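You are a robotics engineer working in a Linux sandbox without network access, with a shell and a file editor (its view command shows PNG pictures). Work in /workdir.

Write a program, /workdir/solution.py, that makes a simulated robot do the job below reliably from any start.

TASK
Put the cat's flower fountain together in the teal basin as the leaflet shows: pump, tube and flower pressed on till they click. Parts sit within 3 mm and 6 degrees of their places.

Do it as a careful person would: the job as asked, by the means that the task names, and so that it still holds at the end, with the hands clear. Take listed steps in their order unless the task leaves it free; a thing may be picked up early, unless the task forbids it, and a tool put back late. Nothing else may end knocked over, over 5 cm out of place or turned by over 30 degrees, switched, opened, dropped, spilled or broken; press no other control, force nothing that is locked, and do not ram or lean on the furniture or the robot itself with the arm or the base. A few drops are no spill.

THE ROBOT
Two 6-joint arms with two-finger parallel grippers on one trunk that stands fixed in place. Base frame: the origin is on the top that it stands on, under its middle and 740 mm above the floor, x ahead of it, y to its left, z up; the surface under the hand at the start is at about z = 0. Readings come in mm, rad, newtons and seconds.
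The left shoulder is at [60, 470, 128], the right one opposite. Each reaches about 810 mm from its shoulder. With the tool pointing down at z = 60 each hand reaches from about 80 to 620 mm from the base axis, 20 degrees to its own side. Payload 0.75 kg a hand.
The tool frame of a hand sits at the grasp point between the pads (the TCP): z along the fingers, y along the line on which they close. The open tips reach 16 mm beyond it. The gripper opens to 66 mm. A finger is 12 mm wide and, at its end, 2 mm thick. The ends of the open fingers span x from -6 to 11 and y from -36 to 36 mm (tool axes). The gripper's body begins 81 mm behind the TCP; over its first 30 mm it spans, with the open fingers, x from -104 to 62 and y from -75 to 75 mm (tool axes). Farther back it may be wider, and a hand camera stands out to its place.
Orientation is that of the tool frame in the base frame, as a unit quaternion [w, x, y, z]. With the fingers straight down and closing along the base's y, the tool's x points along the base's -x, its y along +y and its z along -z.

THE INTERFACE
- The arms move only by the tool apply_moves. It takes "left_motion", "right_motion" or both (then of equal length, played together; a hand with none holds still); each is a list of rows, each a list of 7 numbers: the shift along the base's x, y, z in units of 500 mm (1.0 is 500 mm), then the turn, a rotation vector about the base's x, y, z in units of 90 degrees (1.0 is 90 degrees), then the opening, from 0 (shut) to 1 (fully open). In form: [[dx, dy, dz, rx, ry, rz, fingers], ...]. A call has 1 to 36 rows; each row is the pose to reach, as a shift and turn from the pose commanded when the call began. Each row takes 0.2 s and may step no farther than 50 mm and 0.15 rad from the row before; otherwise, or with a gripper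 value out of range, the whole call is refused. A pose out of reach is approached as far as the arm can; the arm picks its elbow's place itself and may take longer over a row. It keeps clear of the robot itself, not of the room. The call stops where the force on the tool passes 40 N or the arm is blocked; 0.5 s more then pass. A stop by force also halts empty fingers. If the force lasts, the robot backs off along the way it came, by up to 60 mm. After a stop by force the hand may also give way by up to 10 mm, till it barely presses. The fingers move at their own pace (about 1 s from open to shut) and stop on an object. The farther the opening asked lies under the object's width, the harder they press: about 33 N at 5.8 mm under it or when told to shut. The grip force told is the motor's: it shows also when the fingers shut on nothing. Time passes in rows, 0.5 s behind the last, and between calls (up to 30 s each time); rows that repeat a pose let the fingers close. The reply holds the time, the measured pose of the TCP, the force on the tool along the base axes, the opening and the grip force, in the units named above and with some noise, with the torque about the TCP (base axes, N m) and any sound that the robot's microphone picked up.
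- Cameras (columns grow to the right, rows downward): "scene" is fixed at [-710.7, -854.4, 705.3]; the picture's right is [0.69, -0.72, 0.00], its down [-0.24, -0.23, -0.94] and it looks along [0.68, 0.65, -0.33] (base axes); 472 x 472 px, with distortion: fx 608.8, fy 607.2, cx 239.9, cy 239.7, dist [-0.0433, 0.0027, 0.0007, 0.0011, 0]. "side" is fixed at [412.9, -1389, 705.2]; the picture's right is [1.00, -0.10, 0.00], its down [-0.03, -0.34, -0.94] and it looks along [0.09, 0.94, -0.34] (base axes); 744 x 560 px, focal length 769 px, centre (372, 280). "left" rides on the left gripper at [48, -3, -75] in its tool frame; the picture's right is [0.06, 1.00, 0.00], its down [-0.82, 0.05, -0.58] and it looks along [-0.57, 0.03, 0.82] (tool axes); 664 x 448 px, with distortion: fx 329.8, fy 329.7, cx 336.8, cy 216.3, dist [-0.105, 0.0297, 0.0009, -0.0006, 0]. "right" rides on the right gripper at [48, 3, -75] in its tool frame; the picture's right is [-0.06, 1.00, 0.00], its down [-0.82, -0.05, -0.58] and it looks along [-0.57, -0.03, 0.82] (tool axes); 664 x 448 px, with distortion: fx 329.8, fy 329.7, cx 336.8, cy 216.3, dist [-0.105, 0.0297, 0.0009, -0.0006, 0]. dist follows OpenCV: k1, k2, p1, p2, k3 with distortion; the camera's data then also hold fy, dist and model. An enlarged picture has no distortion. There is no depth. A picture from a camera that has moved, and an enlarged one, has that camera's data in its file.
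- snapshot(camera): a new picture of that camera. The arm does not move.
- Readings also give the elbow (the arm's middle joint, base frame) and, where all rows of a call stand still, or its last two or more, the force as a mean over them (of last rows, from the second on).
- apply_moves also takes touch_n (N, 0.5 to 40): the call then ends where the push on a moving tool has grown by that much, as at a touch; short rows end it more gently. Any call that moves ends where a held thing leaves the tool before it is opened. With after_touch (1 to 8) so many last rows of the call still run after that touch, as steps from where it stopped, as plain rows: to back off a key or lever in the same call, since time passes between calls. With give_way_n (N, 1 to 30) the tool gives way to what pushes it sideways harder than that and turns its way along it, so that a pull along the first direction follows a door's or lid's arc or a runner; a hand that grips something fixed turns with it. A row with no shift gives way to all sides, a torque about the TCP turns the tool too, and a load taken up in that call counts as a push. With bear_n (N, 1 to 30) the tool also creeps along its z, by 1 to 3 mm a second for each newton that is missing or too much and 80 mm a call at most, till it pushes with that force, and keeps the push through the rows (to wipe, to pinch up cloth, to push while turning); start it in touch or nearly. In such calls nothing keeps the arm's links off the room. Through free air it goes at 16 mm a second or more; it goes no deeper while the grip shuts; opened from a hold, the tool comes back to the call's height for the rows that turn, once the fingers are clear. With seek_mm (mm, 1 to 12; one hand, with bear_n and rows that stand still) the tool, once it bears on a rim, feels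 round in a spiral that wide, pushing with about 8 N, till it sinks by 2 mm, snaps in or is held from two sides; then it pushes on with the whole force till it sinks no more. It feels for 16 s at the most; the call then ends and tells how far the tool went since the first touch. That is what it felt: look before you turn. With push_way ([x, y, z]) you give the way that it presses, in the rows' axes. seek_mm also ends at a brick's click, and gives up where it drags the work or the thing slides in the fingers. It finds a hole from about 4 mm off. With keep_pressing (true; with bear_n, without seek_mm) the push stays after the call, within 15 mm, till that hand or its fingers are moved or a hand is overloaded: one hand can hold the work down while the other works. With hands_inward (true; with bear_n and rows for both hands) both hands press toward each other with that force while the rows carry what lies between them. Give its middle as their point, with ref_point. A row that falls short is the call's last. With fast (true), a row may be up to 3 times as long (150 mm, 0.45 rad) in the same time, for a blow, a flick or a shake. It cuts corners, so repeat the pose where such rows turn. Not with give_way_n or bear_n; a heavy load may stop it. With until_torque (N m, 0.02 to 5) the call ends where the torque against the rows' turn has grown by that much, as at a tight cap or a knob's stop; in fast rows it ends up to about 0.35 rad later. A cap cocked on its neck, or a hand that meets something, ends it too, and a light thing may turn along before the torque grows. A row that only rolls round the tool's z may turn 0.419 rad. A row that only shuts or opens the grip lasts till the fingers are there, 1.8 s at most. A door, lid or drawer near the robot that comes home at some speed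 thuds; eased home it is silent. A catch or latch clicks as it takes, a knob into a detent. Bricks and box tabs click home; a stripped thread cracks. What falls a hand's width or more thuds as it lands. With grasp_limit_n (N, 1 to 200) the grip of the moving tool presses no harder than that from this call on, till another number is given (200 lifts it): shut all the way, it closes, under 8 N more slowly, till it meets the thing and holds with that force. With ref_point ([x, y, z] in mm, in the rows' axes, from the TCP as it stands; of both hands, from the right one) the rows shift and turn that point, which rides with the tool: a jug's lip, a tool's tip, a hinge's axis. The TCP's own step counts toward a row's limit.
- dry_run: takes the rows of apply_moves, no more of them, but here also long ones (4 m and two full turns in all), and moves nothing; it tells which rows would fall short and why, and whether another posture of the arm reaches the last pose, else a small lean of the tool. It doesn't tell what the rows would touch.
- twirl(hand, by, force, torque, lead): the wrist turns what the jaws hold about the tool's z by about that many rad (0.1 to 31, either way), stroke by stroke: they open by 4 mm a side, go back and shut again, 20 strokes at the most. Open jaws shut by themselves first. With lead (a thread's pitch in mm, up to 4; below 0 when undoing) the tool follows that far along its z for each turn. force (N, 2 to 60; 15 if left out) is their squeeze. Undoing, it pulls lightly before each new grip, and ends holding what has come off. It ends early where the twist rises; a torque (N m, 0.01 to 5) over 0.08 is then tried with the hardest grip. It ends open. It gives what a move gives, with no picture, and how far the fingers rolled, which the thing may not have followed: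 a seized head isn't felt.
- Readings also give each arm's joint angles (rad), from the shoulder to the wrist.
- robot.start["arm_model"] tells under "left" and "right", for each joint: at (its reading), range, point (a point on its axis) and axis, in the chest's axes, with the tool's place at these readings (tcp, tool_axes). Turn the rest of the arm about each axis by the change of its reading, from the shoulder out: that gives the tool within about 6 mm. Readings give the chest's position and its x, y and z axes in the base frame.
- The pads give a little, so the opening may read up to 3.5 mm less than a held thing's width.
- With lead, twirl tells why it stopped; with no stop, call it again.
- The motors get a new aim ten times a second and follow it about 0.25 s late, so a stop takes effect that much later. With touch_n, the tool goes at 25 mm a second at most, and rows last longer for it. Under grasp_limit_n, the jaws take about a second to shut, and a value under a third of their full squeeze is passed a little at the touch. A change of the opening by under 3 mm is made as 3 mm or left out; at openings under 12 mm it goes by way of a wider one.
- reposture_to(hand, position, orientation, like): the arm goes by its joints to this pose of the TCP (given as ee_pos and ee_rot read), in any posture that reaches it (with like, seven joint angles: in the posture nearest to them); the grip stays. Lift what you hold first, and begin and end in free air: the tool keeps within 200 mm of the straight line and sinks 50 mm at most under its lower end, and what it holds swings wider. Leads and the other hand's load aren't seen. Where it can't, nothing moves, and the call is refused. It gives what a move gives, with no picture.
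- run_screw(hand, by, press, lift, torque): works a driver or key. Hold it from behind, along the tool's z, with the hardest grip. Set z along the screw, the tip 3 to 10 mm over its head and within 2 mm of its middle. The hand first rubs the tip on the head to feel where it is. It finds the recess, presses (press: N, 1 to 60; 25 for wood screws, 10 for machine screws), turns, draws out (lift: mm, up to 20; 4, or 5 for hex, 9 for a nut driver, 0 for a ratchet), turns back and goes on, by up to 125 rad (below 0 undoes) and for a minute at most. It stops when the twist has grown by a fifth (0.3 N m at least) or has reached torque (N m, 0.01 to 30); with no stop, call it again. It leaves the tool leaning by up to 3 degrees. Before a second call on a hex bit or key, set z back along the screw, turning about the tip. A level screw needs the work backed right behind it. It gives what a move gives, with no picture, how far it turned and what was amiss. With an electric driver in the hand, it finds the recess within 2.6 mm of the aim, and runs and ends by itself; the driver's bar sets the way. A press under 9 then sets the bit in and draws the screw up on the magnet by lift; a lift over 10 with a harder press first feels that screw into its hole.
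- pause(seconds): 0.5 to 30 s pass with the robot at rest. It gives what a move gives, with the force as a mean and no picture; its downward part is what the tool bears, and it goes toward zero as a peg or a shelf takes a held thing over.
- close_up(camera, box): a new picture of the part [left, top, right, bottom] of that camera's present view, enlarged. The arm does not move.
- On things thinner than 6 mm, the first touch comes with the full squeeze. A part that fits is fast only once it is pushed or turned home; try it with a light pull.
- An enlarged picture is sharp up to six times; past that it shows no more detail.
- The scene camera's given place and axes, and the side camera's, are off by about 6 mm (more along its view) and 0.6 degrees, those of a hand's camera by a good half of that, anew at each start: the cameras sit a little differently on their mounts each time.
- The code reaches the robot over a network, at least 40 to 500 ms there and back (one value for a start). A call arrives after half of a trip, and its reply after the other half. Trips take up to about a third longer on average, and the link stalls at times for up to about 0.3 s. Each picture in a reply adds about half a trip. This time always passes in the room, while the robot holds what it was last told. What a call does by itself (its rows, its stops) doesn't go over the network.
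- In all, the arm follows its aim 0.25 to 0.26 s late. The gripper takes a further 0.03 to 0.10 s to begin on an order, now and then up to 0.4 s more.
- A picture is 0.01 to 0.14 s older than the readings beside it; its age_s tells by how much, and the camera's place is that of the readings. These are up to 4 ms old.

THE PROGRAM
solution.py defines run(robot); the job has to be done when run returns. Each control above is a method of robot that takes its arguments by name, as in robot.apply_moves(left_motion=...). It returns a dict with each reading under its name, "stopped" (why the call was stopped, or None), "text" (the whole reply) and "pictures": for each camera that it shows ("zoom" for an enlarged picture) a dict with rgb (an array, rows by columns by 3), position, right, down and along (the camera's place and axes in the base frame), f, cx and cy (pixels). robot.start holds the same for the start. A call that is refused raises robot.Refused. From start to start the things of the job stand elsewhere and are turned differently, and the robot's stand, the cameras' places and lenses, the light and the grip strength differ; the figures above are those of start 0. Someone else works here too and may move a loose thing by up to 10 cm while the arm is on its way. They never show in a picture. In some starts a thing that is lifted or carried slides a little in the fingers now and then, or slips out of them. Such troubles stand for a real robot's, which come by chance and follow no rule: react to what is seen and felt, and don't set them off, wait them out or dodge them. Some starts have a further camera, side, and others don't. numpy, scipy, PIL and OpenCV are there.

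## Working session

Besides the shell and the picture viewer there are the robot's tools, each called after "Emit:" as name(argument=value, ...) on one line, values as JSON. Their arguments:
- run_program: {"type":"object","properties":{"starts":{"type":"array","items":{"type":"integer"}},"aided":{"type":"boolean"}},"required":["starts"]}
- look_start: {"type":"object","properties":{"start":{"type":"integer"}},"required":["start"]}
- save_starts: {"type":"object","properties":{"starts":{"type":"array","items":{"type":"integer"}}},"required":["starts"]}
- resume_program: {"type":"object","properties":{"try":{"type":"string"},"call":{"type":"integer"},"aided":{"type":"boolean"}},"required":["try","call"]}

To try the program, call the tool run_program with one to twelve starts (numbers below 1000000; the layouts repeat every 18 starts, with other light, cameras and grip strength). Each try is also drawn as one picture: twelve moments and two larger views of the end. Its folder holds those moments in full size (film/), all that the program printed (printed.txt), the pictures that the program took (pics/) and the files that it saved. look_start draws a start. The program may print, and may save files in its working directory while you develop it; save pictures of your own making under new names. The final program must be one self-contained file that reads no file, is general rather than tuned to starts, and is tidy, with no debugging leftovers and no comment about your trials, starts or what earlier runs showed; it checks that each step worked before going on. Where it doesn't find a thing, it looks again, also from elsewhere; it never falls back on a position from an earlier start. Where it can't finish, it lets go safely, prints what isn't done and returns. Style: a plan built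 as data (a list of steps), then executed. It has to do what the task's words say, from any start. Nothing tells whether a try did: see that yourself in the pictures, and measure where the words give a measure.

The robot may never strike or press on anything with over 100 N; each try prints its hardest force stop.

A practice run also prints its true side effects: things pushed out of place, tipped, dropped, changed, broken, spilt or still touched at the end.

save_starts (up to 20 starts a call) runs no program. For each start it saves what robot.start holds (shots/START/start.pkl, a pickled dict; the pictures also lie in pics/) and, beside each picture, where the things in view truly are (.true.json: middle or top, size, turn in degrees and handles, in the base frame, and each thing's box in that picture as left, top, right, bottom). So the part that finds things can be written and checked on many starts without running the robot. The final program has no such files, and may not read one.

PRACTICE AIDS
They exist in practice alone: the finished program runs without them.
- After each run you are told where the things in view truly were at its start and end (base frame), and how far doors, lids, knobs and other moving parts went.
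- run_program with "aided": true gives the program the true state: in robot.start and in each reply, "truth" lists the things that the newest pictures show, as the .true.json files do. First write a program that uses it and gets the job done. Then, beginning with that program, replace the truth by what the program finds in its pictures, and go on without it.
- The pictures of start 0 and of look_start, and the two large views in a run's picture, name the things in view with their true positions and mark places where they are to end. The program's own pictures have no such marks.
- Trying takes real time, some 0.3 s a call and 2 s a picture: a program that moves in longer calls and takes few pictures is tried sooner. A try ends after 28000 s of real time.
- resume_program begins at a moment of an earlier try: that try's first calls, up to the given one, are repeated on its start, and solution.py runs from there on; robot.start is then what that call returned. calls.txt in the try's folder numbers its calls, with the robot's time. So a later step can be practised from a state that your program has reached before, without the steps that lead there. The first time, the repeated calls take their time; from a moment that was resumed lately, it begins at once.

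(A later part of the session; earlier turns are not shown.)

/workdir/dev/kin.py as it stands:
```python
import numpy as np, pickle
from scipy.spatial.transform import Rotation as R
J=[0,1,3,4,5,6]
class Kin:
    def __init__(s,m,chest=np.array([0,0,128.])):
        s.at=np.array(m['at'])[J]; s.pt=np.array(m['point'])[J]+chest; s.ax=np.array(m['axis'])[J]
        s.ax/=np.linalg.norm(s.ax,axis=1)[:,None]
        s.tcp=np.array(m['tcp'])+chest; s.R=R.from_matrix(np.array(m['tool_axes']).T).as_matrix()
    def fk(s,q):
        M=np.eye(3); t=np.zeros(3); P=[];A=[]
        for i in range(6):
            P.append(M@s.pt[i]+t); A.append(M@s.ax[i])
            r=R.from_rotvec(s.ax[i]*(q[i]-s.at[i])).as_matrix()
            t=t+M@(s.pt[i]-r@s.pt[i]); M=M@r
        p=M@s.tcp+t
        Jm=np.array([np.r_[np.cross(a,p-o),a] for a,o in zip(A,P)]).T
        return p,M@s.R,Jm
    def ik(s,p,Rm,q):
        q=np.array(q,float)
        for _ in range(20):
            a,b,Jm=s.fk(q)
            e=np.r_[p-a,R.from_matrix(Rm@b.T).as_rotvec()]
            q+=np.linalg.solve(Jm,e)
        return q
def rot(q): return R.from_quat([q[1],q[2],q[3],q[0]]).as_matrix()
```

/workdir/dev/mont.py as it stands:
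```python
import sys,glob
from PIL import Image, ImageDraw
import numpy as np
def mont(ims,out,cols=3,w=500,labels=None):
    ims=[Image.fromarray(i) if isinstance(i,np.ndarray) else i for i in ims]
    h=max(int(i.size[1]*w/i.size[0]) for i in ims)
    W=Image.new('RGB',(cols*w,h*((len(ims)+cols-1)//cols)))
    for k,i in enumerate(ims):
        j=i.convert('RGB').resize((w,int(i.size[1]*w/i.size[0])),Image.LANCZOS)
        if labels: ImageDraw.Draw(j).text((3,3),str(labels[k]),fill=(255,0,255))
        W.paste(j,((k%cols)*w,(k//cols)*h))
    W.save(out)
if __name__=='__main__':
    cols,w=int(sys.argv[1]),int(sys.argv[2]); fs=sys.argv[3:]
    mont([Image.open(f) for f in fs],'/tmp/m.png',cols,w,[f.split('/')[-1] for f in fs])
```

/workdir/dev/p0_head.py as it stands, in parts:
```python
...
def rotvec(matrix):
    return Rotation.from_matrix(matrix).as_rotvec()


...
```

```bash
cd /workdir; cut -c1-330 $(ls -d runs/* | tail -1)/printed.txt | sed 's/None {}//'
```

```text
right cmd [ 300. -300.  250.] err [1.1 1.4 2.8] rot [0.3 0.  0. ] F [2.1, 1.2, 1.1] w 65.9 None
left cmd [254. -19. 170.] err [-2.3  1.4 -1. ] rot [ 0.3 -0.2  0. ] F [-2.1, 5.2, -1.6] w 65.9 None
slant dp [ 3.   2.1 -5.4] rot [ 0.5 -0.1  0.1] F [1.5, -3.8, 0.7] t 5.6 
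slant dp [-0.1  0.4  1.1] rot [ 0.5 -0.1  0.1] F [1.2, -3.4, 0.6] t 7.4 
slant dp [-0.9  0.5  0.9] rot [ 0.5 -0.1  0.1] F [1.9, -3.8, 0.9] t 9.2 
slant dp [-0.3  0.4 -0.8] rot [ 0.5 -0.1  0. ] F [1.8, -3.0, 0.5] t 11.0 
slant dp [ 1.3 -1.1  4.3] rot [-0.1 -0.3  0.1] F [1.0, -1.1, 2.1] t 12.9 
slant dp [-0.9 -0.6 -2.2] rot [ 0.3 -0.2  0.1] F [1.6, -3.3, 1.3] t 14.8 
   down dp [-1.   0.  -6.4] rot [ 0.3 -0.2  0. ] F [1.7, -3.1, 0.3] t 15.8 
   down dp [-1.  -0.9 -7.8] rot [ 0.  -0.3  0. ] F [1.3, -1.0, 1.1] t 16.8 
   down dp [ -0.9  -0.3 -12.2] rot [ 0.  -0.3  0. ] F [1.8, -1.1, 1.6] t 17.8 
slant slow dp [ 2.9  2.8 -5.3] rot [ 0.5 -0.1  0.1] F [1.8, -3.1, 0.4] t 20.6 
slant slow dp [ 0.3 -1.2  5.2] rot [ 0.  -0.3  0.1] F [1.0, -1.7, 0.8] t 23.4 
slant slow dp [-0.4  0.9 -4.5] rot [ 0.3 -0.1  0.1] F [1.2, -3.3, 2.1] t 26.2 
slant slow dp [-0.4  0.1  1.1] rot [ 0.3 -0.2  0.1] F [1.8, -3.0, 1.1] t 29.0 
slant slow dp [ 0.2 -0.2  1.4] rot [ 0.2 -0.2  0.1] F [1.5, -3.0, 0.6] t 31.8 
slant slow dp [ 0.  -0.4  1. ] rot [ 0.1 -0.2  0.1] F [0.6, -3.0, 1.7] t 34.6 
   down dp [-0.3 -0.4 -2.2] rot [ 0.1 -0.3  0.1] F [0.9, -2.3, 1.4] t 35.6 
   down dp [-0.6  0.  -6.6] rot [ 0.1 -0.3  0.1] F [1.2, -2.2, 0.3] t 36.6 
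   down dp [-0.4 -0.3 -9.6] rot [ 0.  -0.3  0.1] F [1.1, -2.3, 1.7] t 37.7 
slant+rad dp [2.4 2.5 3.7] rot [-0.3 -0.6  0.1] F [0.6, -1.1, 2.1] t 39.9 
slant+rad dp [ 0.  -0.3  0.9] rot [-0.3 -0.5  0.1] F [-0.4, -0.4, 1.4] t 42.1 
slant+rad dp [ 0.4 -0.2 -0.8] rot [-0.3 -0.5  0.1] F [-0.4, -0.4, 1.0] t 44.3 
slant+rad dp [ 0.5 -0.4 -0.2] rot [-0.3 -0.5  0.1] F [0.2, -0.8, 0.5] t 46.5 
slant+rad dp [-1.2  0.8  0.8] rot [-0.3 -0.3  0.1] F [-0.1, -0.5, 0.6] t 48.7 
slant+rad dp [ 0.8 -0.4 -0.2] rot [-0.5 -0.5  0.1] F [0.3, 0.5, 0.6] t 50.9 
   down dp [ 0.7 -0.4 -4.6] rot [-0.5 -0.3  0.1] F [-0.5, -0.9, 1.3] t 51.9 
   down dp [ 0.3 -0.2 -9.2] rot [-0.5 -0.3  0.1] F [0.9, 0.0, 1.4] t 52.9 
   down dp [ -0.2   0.9 -14.7] rot [-0.2 -0.3  0.1] F [1.2, -2.0, 1.0] t 53.9 
left cmd [189. 108. 190.] err [ 3.4 -1.8 -2.7] rot [ 0.2 -0.2  0.1] F [1.2, -3.8, 0.7] w 65.9 None
slant dp [2.2 0.9 6.2] rot [-0.6 -0.5  0.1] F [0.5, -0.5, 0.8] t 57.5 
slant dp [-0.5 -0.4  0.4] rot [-0.6 -0.5  0.1] F [1.1, 0.3, 0.4] t 59.4 
slant dp [0.1 2.1 0.2] rot [-0.5 -0.5  0.1] F [0.9, 0.0, 1.7] t 61.2 
slant dp [ 0.4 -0.7 -0.4] rot [-0.6 -0.5  0.1] F [0.0, 0.0, 1.4] t 63.0 
slant dp [-0.1 -0.5  0.5] rot [-0.6 -0.5  0.1] F [0.3, -0.7, 1.1] t 64.8 
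slant dp [-1.3  0.6  0.1] rot [-0.6 -0.5  0.1] F [-0.2, -0.1, 2.1] t 66.6 
   down dp [-0.9 -0.7 -4. ] rot [-0.6 -0.5  0.1] F [0.1, 1.2, 1.0] t 67.6 
   down dp [-1.3  0.1 -8.1] rot [-0.6 -0.5  0.1] F [0.3, -0.1, 1.4] t 68.6 
   down dp [ -0.7  -0.5 -11.7] rot [-0.6 -0.5  0.1] F [0.4, -1.5, 1.3] t 69.6 
slant slow dp [1.3 0.8 6.7] rot [-0.6 -0.5  0.1] F [0.8, -0.4, 1.3] t 72.4 
slant slow dp [0.9 0.8 0.6] rot [-0.6 -0.5  0.1] F [0.8, -0.6, 0.8] t 75.2 
slant slow dp [ 0.  -0.7 -0.5] rot [-0.6 -0.5  0.1] F [0.2, -0.4, 0.7] t 78.0 
slant slow dp [-0.3  0.7  0. ] rot [-0.6 -0.5  0.1] F [0.2, 0.0, 1.7] t 80.8 
slant slow dp [ 0.3 -0.1  0. ] rot [-0.6 -0.5  0.1] F [1.1, -0.3, 0.8] t 83.7 
slant slow dp [-0.1 -0.2  0.1] rot [-0.5 -0.5  0.1] F [0.2, 0.4, 0.1] t 86.5 
   down dp [-0.6 -0.5 -4.1] rot [-0.6 -0.5  0.1] F [0.4, 0.7, 1.2] t 87.5 
   down dp [-0.8 -0.7 -8. ] rot [-0.6 -0.5  0.1] F [0.0, -0.3, 0.9] t 88.5 
   down dp [ -0.8  -0.2 -12.3] rot [-0.6 -0.5  0.1] F [0.1, -0.6, 1.6] t 89.5 
slant+rad dp [2.2 1.9 6.7] rot [-0.6 -0.6  0.1] F [0.2, 0.6, 0.9] t 91.7 
slant+rad dp [-0.7  0.4 -0.3] rot [-0.5 -0.5  0.1] F [-0.4, -0.9, 2.1] t 93.9 
slant+rad dp [ 0.7 -0.4  0.6] rot [-0.6 -0.5  0.1] F [0.8, 0.9, 1.8] t 96.1 
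slant+rad dp [ 0.  -0.4 -0.8] rot [-0.6 -0.5  0.1] F [0.3, -0.7, 0.6] t 98.3 
slant+rad dp [-0.1  0.5  0.5] rot [-0.5 -0.5  0.1] F [0.9, -0.8, 1.3] t 100.5 
slant+rad dp [ 0.  -0.5  0. ] rot [-0.6 -0.5  0.1] F [0.7, -0.4, 0.6] t 102.7 
   down dp [ 0.  -1.  -4.7] rot [-0.6 -0.5  0.1] F [1.4, 0.2, 1.9] t 103.8 
   down dp [-0.1 -0.9 -7.9] rot [-0.6 -0.5  0.1] F [1.1, -0.1, 1.6] t 104.8 
   down dp [ -0.4  -0.4 -11.9] rot [-0.6 -0.5  0.1] F [0.6, -0.4, 1.2] t 105.8 
left cmd [380.   0. 140.] err [-2.4  0.1  0.2] rot [ 0.  -0.2  0. ] F [-3.3, 2.5, -0.7] w 65.9 None
left cmd [380.  40.  80.] err [ -3.5   2.6 -11.7] rot [0.7 0.5 0.2] F [2.6, -3.9, -0.7] w 0.0 None
left cmd [380.  40.  40.] err [-1.8  0.   3.8] rot [-0.6 -0.5  0.1] F [0.3, -0.2, 0.8] w 0.0 None
touch dp [  0.    1.4 -19.9] rot [-0.3 -0.5  0.1] F [-1.5, 2.2, -1.0] t 113.2 stopped in row 7 (left hand): the force on the tool changed by as much as was asked; the commanded pose now lies on the row's line, as far along as the tool got {}

still dp [  0.    1.3 -19.8] rot [-0.3 -0.6  0.1] F [-1.1, 2.4, -1.0] t 114.5 
push dp [  1.7  -1.6 -20.2] rot [-1.1 -1.1  0.1] F [-0.8, 1.2, 8.4] t 115.5 
push dp [  3.3  -3.7 -20.1] rot [-1.8 -1.6  0.1] F [-1.9, 3.3, 16.3] t 116.5 
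push dp [  4.1  -4.6 -20.3] rot [-2.4 -1.9  0.1] F [-2.9, 5.2, 24.0] t 117.5 
push dp [  5.3  -6.6 -20. ] rot [-3.1 -2.5  0.1] F [-4.5, 6.4, 32.6] t 118.5 
push dp [  6.1  -8.8 -19.3] rot [-3.7 -3.1  0. ] F [0.3, 0.1, 0.4] t 119.7 stopped in row 2 (left hand): the force on the tool passed its limit at 44 N (the readings are from after the stop); the commanded pose is now the measured one {'stops so far': '1, the hardest at 44 N'}
push dp [  7.2 -10.4 -19.4] rot [-4.1 -3.4  0. ] F [-1.1, 0.8, 9.7] t 120.7 None {'stops so far': '1, the hardest at 44 N'}
push dp [  8.8 -12.2 -19. ] rot [-4.9 -3.9  0. ] F [-1.9, 2.3, 15.0] t 121.7 None {'stops so far': '1, the hardest at 44 N'}
push dp [  9.7 -14.  -19.1] rot [-5.7 -4.5  0. ] F [-3.8, 4.1, 22.1] t 122.7 None {'stops so far': '1, the hardest at 44 N'}
push dp [ 11.7 -16.9 -18.8] rot [-6.5 -5.2  0. ] F [-4.1, 6.2, 26.7] t 123.7 None {'stops so far': '1, the hardest at 44 N'}
push dp [ 13.7 -19.6 -18.8] rot [-7.2 -5.7  0. ] F [-6.2, 8.2, 32.8] t 124.8 None {'stops so far': '1, the hardest at 44 N'}
back dp [ 13.9 -19.4 -18.8] rot [-7.2 -5.7  0. ] F [-2.8, 5.3, 27.0] t 125.8 None {'stops so far': '1, the hardest at 44 N'}
back dp [ 13.9 -19.1 -18.7] rot [-7.2 -5.6  0. ] F [1.6, -0.3, 16.8] t 126.8 None {'stops so far': '1, the hardest at 44 N'}
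back dp [ 11.7 -15.5 -18.9] rot [-6.  -4.8  0. ] F [1.0, -1.0, 10.0] t 127.8 None {'stops so far': '1, the hardest at 44 N'}
back dp [  9.1 -11.5 -19. ] rot [-4.8 -4.   0. ] F [-0.3, 0.2, 5.8] t 128.8 None {'stops so far': '1, the hardest at 44 N'}
back dp [  5.8  -6.8 -19.1] rot [-3.3 -3.   0. ] F [-1.5, 3.7, -0.9] t 129.8 None {'stops so far': '1, the hardest at 44 N'}
back dp [  5.5  -6.8 -14.1] rot [-3.  -2.8  0. ] F [-1.3, 2.9, -1.0] t 130.8 None {'stops so far': '1, the hardest at 44 N'}
back dp [  4.7  -5.7 -10.6] rot [-2.4 -2.3  0. ] F [-1.8, 0.0, -1.6] t 131.8 None {'stops so far': '1, the hardest at 44 N'}
back dp [ 4.5 -5.4 -4.2] rot [-2.2 -2.1  0.1] F [0.7, 1.0, -1.5] t 132.8 None {'stops so far': '1, the hardest at 44 N'}
back dp [ 5.5 -6.4  6.8] rot [-2.2 -2.1  0.1] F [0.5, -0.2, -2.0] t 133.8 None {'stops so far': '1, the hardest at 44 N'}
back dp [ 4.9 -5.8 16.5] rot [-2.2 -2.2  0. ] F [-0.1, -0.3, -2.5] t 134.8 None {'stops so far': '1, the hardest at 44 N'}
up dp [ 5.3 -5.9 27.2] rot [-2.2 -2.2  0. ] F [-0.4, 0.3, -1.1] t 135.6 None {'stops so far': '1, the hardest at 44 N'}
up dp [ 6.4 -8.  38.7] rot [-2.4 -2.3  0. ] F [0.7, -0.2, -2.6] t 136.4 None {'stops so far': '1, the hardest at 44 N'}
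up dp [ 6.2 -7.5 47.1] rot [-2.2 -2.1  0.1] F [-0.5, 0.2, -1.9] t 137.2 None {'stops so far': '1, the hardest at 44 N'}
up dp [ 6.5 -7.8 56.9] rot [-2.2 -2.1  0.1] F [-0.3, -0.5, -1.0] t 138.1 None {'stops so far': '1, the hardest at 44 N'}
left cmd [380.  40.  80.] err [ 0.3 -2.2  6.5] rot [-2.8 -2.6  0. ] F [3.4, -5.5, 0.1] w 0.0 None
left cmd [380.  40.  40.] err [ 1.  -3.  22.2] rot [-4.1 -3.6  0. ] F [0.3, -0.1, 1.1] w 0.0 None
touch dp [ -0.8   1.3 -37.6] rot [-3.8 -3.4  0. ] F [-0.2, 0.9, 0.2] t 143.5 stopped in row 11 (left hand): the force on the tool changed by as much as was asked; the commanded pose now lies on the row's line, as far along as the tool got {'stops so far': '1, the hardest at 44 N'}

still dp [ -3.4   2.9 -37.9] rot [-3.4 -2.8 -0.1] F [-2.7, 2.4, -0.4] t 144.8 None {'stops so far': '1, the hardest at 44 N'}
bear10 dp [ -0.9  -0.7 -37.7] rot [-4.4 -3.3  0. ] F [-3.8, 4.8, 10.7] t 148.4 None {'stops so far': '1, the hardest at 44 N'}

still dp [ -0.8  -0.7 -37.7] rot [-4.4 -3.3  0. ] F [-4.3, 4.3, 10.3] t 149.6 None {'stops so far': '1, the hardest at 44 N'}
bear20 dp [  1.2  -3.3 -37.6] rot [-5.  -3.7 -0.1] F [-7.1, 7.4, 21.2] t 153.2 None {'stops so far': '1, the hardest at 44 N'}

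still dp [  1.3  -3.4 -37.6] rot [-5.  -3.7 -0.1] F [-6.4, 7.6, 20.4] t 154.4 None {'stops so far': '1, the hardest at 44 N'}
bear30 dp [  5.1  -8.8 -37.7] rot [-6.5 -4.8  0. ] F [-8.7, 12.6, 30.8] t 158.0 None {'stops so far': '1, the hardest at 44 N'}

still dp [  5.2  -8.9 -37.7] rot [-6.5 -4.8  0. ] F [-8.3, 10.8, 30.8] t 159.2 None {'stops so far': '1, the hardest at 44 N'}
up dp [  5.3  -8.8 -37.6] rot [-6.5 -4.7  0. ] F [-5.1, 7.0, 22.0] t 160.0 None {'stops so far': '1, the hardest at 44 N'}
up dp [  5.4  -8.5 -37.6] rot [-6.2 -4.5  0. ] F [-1.1, 1.5, 14.4] t 160.8 None {'stops so far': '1, the hardest at 44 N'}
up dp [  4.1  -6.4 -37.4] rot [-5.2 -3.9  0. ] F [-0.7, 0.4, 6.9] t 161.6 None {'stops so far': '1, the hardest at 44 N'}
up dp [  0.7  -1.4 -37.9] rot [-3.7 -2.8  0. ] F [-2.0, 3.1, 0.8] t 162.4 None {'stops so far': '1, the hardest at 44 N'}
left cmd [380.  40.  80.] err [ -2.2   1.3 -14.4] rot [-2.4 -1.9 -0.1] F [0.2, -0.8, -0.6] w 0.0 None
left cmd [380.  40.  40.] err [ 1.1 -2.5  5. ] rot [-4.2 -3.2 -0.1] F [0.5, -1.1, 1.5] w 0.0 None
touch dp [  0.2   0.1 -20.2] rot [-4.2 -3.2 -0.1] F [-1.1, 0.0, 1.6] t 167.3 stopped in row 7 (left hand): the force on the tool changed by as much as was asked; the commanded pose now lies on the row's line, as far along as the tool got {'stops so far': '1, the hardest at 44 N'}

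still dp [  0.2   0.5 -20.2] rot [-4.1 -3.3 -0.1] F [-0.3, 0.5, 0.0] t 168.5 None {'stops so far': '1, the hardest at 44 N'}
seek dp [  0.2  -1.8 -20.3] rot [-4.8 -4.   0.5] F [-4.2, 6.7, 11.3] t 186.2 None {'the left tool went since the first touch': [-1.5, 0.2, 0.1], 'stops so far': '1, the hardest at 44 N'}
time_s: 186.2
left_ee_pos: [381.3, 35.7, 24.7]
left_ee_rot: [0.035, -0.004, 0.998, -0.042]
left_contact_force: [-4.2, 6.7, 11.3]
left_mean force: [-0.08, 0.26, 8.87]
left_torque: [0.06, 0.1, 0.01]
left_width: 0.3
left_finger_force: 1.5
left_joint angles: [0.935, 0.682, 0.0, 1.229, -0.007, 1.121, 0.946]
left_elbow: [200.0, 280.8, 323.1]
right_ee_pos: [299.2, -301.8, 252.9]
right_ee_rot: [-0.001, -0.001, 1.0, 0.004]
right_contact_force: [0.3, -0.1, -0.3]
right_mean force: [-0.02, 0.04, 0.04]
right_torque: [0.01, 0.0, -0.01]
right_width: 65.9
right_finger_force: 0.1
right_joint angles: [0.609, -0.22, 0.0, 1.728, 0.007, 1.632, 0.606]
right_elbow: [54.1, -474.2, 434.1]
left joints allow a turn about the tool's z of: [4.014, -2.094]
the left tool went since the first touch: [-1.5, 0.2, 0.1]
chest position: [-0.1, 0.1, 127.9]
chest axes: [[1.0, 0.0, 0.0001], [0.0, 1.0, 0.0], [-0.0001, 0.0, 1.0]]
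stops so far: 1, the hardest at 44 N
still dp [  0.3  -2.  -20.4] rot [-4.8 -4.   0.5] F [-4.2, 7.0, 10.5] t 187.4 None {'stops so far': '1, the hardest at 44 N'}
up dp [ -0.5  -0.5 -20.3] rot [-4.5 -3.7  0.5] F [-1.4, 2.9, 2.4] t 188.2 None {'stops so far': '1, the hardest at 44 N'}
up dp [ -2.5   1.6 -17.6] rot [-3.6 -3.1  0.3] F [-2.1, 2.5, -0.5] t 189.0 None {'stops so far': '1, the hardest at 44 N'}
up dp [ -2.3   0.7 -11.2] rot [-3.3 -3.   0.3] F [-0.7, 2.0, -1.7] t 189.8 None {'stops so far': '1, the hardest at 44 N'}
up dp [-2.3  0.4 -5.3] rot [-2.9 -2.6  0.3] F [0.2, 0.8, -1.2] t 190.6 None {'stops so far': '1, the hardest at 44 N'}
```

```bash
cd /workdir
cat > dev/an4.py <<'E'
import sys; sys.path.insert(0,'dev')
from kin import *
np.set_printoptions(suppress=True,linewidth=200,precision=2)
st=pickle.load(open('shots/0/start.pkl','rb')); h='left'; K=Kin(st['arm_model'][h])
def state(r,c):
    q=np.array(r[h+'_joint angles'])[J]; qr=K.ik(np.array(r[h+'_ee_pos']),rot(r[h+'_ee_rot']),q); qc=K.ik(*c,q)
    Jm=K.fk(qr)[2].copy(); Jm[:3]/=1000
    return qc-qr,-Jm.T@np.r_[r[h+'_contact_force'],r[h+'_torque']]
log=pickle.load(open('runs/005_start0/log.pkl','rb'))
i=[k for k,(t,r,c) in enumerate(log) if r['stopped']][0]
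r0=log[i][1]; c0=log[i][2][h]; 
print(r0['left_ee_pos'],c0[0])
for k in range(0,5):
    r=log[i+1+k][1]; c=(np.array([380,40,r0['left_ee_pos'][2]-10*k]),c0[1]); e,t=state(r,c); print(e*1e3,t,t/e)
E_=[];T_=[]
for run in('003_start0','005_start0'):
  for t,r,c in pickle.load(open(f'runs/{run}/log.pkl','rb'))[:(999 if run<'004' else i)]:
    if t in('move','raw'):
        e,tq=state(r,c[h]); 
        if abs(e).max()<.05: E_.append(e);T_.append(tq)
E_=np.array(E_);T_=np.array(T_)
for j in range(6): print(j,np.polyfit(E_[:,j],T_[:,j],1),np.corrcoef(E_[:,j],T_[:,j])[0,1],np.percentile(E_[:,j]*1e3,[2,25,75,98]),np.percentile(T_[:,j],[2,25,75,98]))
import matplotlib
E
python3 dev/an4.py 2>&1 | head -20
```

```text
[378.2, 41.4, 23.9] [380.  40.  40.]
[ -2.93  16.87 -31.02   4.69  24.92  -6.31] [ 0.3  -0.8  -1.03  0.1  -0.52 -0.01] [-103.19  -47.57   33.25   21.09  -20.8     1.61]
[ -3.5   28.65 -19.82   4.45  19.13  -6.85] [ 0.02  4.3   1.98  0.06 -0.3   0.02] [ -5.32 150.07 -99.89  12.92 -15.85  -3.07]
[ -3.17  42.37 -10.5    3.74  10.5   -6.34] [ 0.23  8.23  3.54  0.14 -0.8   0.01] [ -71.6   194.16 -337.46   36.83  -75.79   -1.93]
[-2.55 59.91 -9.3   2.54  3.36 -5.37] [ 0.35 11.91  4.97  0.03 -1.38  0.06] [-135.68  198.83 -534.37   13.28 -409.64  -11.66]
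[-3.32 77.48 -6.66  3.6  -1.2  -6.52] [ 0.04 16.35  6.97 -0.12 -1.65  0.06] [  -10.76   211.02 -1046.15   -33.21  1375.17    -8.74]
0 [ 6.56 -0.  ] 0.13148707931413015 [-5.67  1.83  6.4   8.64] [-0.44 -0.09  0.14  0.44]
1 [8.84 0.02] 0.18578458712988494 [-14.97   2.3   13.3   21.89] [-0.61 -0.2   0.32  1.04]
2 [7.85 0.16] 0.16672585380105545 [-34.55 -13.74  10.18  12.61] [-1.22 -0.17  0.58  1.22]
3 [3.24 0.02] 0.18939118163635432 [-10.51  -8.87   4.46   6.49] [-0.21 -0.05  0.09  0.23]
4 [0.48 0.09] 0.014127608520943562 [-16.51 -12.05   4.15  23.02] [-0.73 -0.04  0.23  0.9 ]
5 [3.07 0.01] 0.27969770287914664 [-7.29 -1.54  1.56  5.55] [-0.06 -0.02  0.03  0.07]
Traceback (most recent call last):
  File "/workdir/dev/an4.py", line 23, in <module>
    import matplotlib
ModuleNotFoundError: No module named 'matplotlib'
```

```bash
cd /workdir; cat > dev/an5.py <<'E'
from vt import *
from kin import Kin,J
from scipy.optimize import least_squares
D=pickle.load(open('/tmp/err.pkl','rb'))
for s,h in((0,'left'),(0,'right'),(8,'left'),(8,'right')):
    K=Kin(pickle.load(open(f'shots/{s}/start.pkl','rb'))['arm_model'][h])
    d=[x for x in D if x[0]==s and x[1]==h and x[5]>.62]
    Js=[K.fk(x[2])[2] for x in d]; Y_=[np.r_[x[4][0]-x[3][0],rotvec(x[4][1]@x[3][1].T)] for x in d]
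    W=np.r_[1,1,1,[57.3*3]*3]
    def res(x): return np.concatenate([(Jm@x[:6]/1e3+np.r_[x[6:9],0,0,0]-y)*W for Jm,y in zip(Js,Y_)]+[x[:6]/50,x[6:]/2])
    r=least_squares(res,np.zeros(9),loss='soft_l1'); print(s,h,len(d),r.x); print(r.fun[:-9].reshape(-1,6).std(0),(np.array(Y_)*W).std(0))
E
python3 dev/an5.py
```

```text
0 left 9 [-4.01  0.3  -2.18  7.61 39.37  1.78  5.54  2.18  0.5 ]
[0.59 0.41 0.43 0.24 0.64 0.25] [0.65 0.57 1.16 0.53 1.16 0.97]
0 right 12 [-1.3  -1.81 -3.5  11.4  17.53 -8.32  2.48 -1.56  0.15]
[0.82 0.3  0.27 0.15 0.67 0.19] [0.78 0.63 0.62 0.61 0.69 0.48]
8 left 6 [-5.56  4.47 -4.07 14.06  6.4  28.8  -0.49  1.46  0.67]
[0.52 1.06 0.46 0.8  0.68 3.11] [0.64 1.   0.61 1.22 0.82 2.98]
8 right 9 [ 4.39 -4.64  1.81 -3.37 10.71 -9.88  1.34  0.72 -0.15]
[0.81 0.32 1.22 0.37 0.47 0.44] [0.67 0.87 1.48 0.48 0.63 0.42]
```

```bash
cd /workdir && ls -la . dev runs shots | head -120
```

```text
.:
total 44
drwxr-xr-x  7 agent agent 4096 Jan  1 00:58 .
drwxr-xr-x 22 root  root  4096 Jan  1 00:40 ..
drwxr-xr-x  2 agent agent 4096 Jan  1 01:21 dev
drwxr-xr-x  2 agent agent 4096 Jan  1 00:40 pics
drwxr-xr-x  6 agent agent 4096 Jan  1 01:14 runs
drwxr-xr-x 20 agent agent 4096 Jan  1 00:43 shots
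-rw-r--r--  1 agent agent  543 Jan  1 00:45 show_truth.py
-rw-r--r--  1 agent agent 5259 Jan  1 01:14 solution.py
drwxr-xr-x  3 agent agent 4096 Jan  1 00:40 start0

dev:
total 116
drwxr-xr-x 2 agent agent 4096 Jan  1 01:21 .
drwxr-xr-x 7 agent agent 4096 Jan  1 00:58 ..
-rw-r--r-- 1 agent agent  674 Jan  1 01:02 an1.py
-rw-r--r-- 1 agent agent 1101 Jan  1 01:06 an2.py
-rw-r--r-- 1 agent agent 1967 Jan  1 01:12 an3.py
-rw-r--r-- 1 agent agent 1213 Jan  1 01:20 an4.py
-rw-r--r-- 1 agent agent  702 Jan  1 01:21 an5.py
-rw-r--r-- 1 agent agent 1687 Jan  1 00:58 base0.py
-rw-r--r-- 1 agent agent 3396 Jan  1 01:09 dims.py
-rw-r--r-- 1 agent agent 1163 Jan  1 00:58 exp1.py
-rw-r--r-- 1 agent agent 1653 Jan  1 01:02 exp2.py
-rw-r--r-- 1 agent agent 2583 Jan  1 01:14 exp3.py
-rw-r--r-- 1 agent agent 1706 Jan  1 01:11 fing.py
-rw-r--r-- 1 agent agent 3107 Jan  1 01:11 fing2.py
-rw-r--r-- 1 agent agent 2190 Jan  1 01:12 fing3.py
-rw-r--r-- 1 agent agent 1055 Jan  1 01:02 kin.py
-rw-r--r-- 1 agent agent  728 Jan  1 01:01 mont.py
-rw-r--r-- 1 agent agent 1532 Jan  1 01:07 p0_head.py
-rw-r--r-- 1 agent agent 7677 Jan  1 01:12 p1_shapes.py
-rw-r--r-- 1 agent agent 9433 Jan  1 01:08 p2_view.py
-rw-r--r-- 1 agent agent  351 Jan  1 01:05 sh2.py
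-rw-r--r-- 1 agent agent  527 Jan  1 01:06 sh3.py
-rw-r--r-- 1 agent agent  331 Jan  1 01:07 sh4.py
-rw-r--r-- 1 agent agent  740 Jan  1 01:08 sh5.py
-rw-r--r-- 1 agent agent 2104 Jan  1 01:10 shapes0.py
-rw-r--r-- 1 agent agent 1435 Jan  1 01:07 vt.py

runs:
total 24
drwxr-xr-x 6 agent agent 4096 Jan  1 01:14 .
drwxr-xr-x 7 agent agent 4096 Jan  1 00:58 ..
drwxr-xr-x 4 agent agent 4096 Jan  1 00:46 002_start0
drwxr-xr-x 4 agent agent 4096 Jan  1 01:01 003_start0
drwxr-xr-x 4 agent agent 4096 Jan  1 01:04 004_start8
drwxr-xr-x 4 agent agent 4096 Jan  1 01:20 005_start0

shots:
total 80
drwxr-xr-x 20 agent agent 4096 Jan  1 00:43 .
drwxr-xr-x  7 agent agent 4096 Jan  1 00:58 ..
drwxr-xr-x  3 agent agent 4096 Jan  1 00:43 0
drwxr-xr-x  3 agent agent 4096 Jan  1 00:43 1
drwxr-xr-x  3 agent agent 4096 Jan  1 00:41 10
drwxr-xr-x  3 agent agent 4096 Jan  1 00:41 11
drwxr-xr-x  3 agent agent 4096 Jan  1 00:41 12
drwxr-xr-x  3 agent agent 4096 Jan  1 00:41 13
drwxr-xr-x  3 agent agent 4096 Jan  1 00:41 14
drwxr-xr-x  3 agent agent 4096 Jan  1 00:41 15
drwxr-xr-x  3 agent agent 4096 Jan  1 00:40 16
drwxr-xr-x  3 agent agent 4096 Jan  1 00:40 17
drwxr-xr-x  3 agent agent 4096 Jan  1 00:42 2
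drwxr-xr-x  3 agent agent 4096 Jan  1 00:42 3
drwxr-xr-x  3 agent agent 4096 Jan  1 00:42 4
drwxr-xr-x  3 agent agent 4096 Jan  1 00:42 5
drwxr-xr-x  3 agent agent 4096 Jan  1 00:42 6
drwxr-xr-x  3 agent agent 4096 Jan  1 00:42 7
drwxr-xr-x  3 agent agent 4096 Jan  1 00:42 8
drwxr-xr-x  3 agent agent 4096 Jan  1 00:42 9
```

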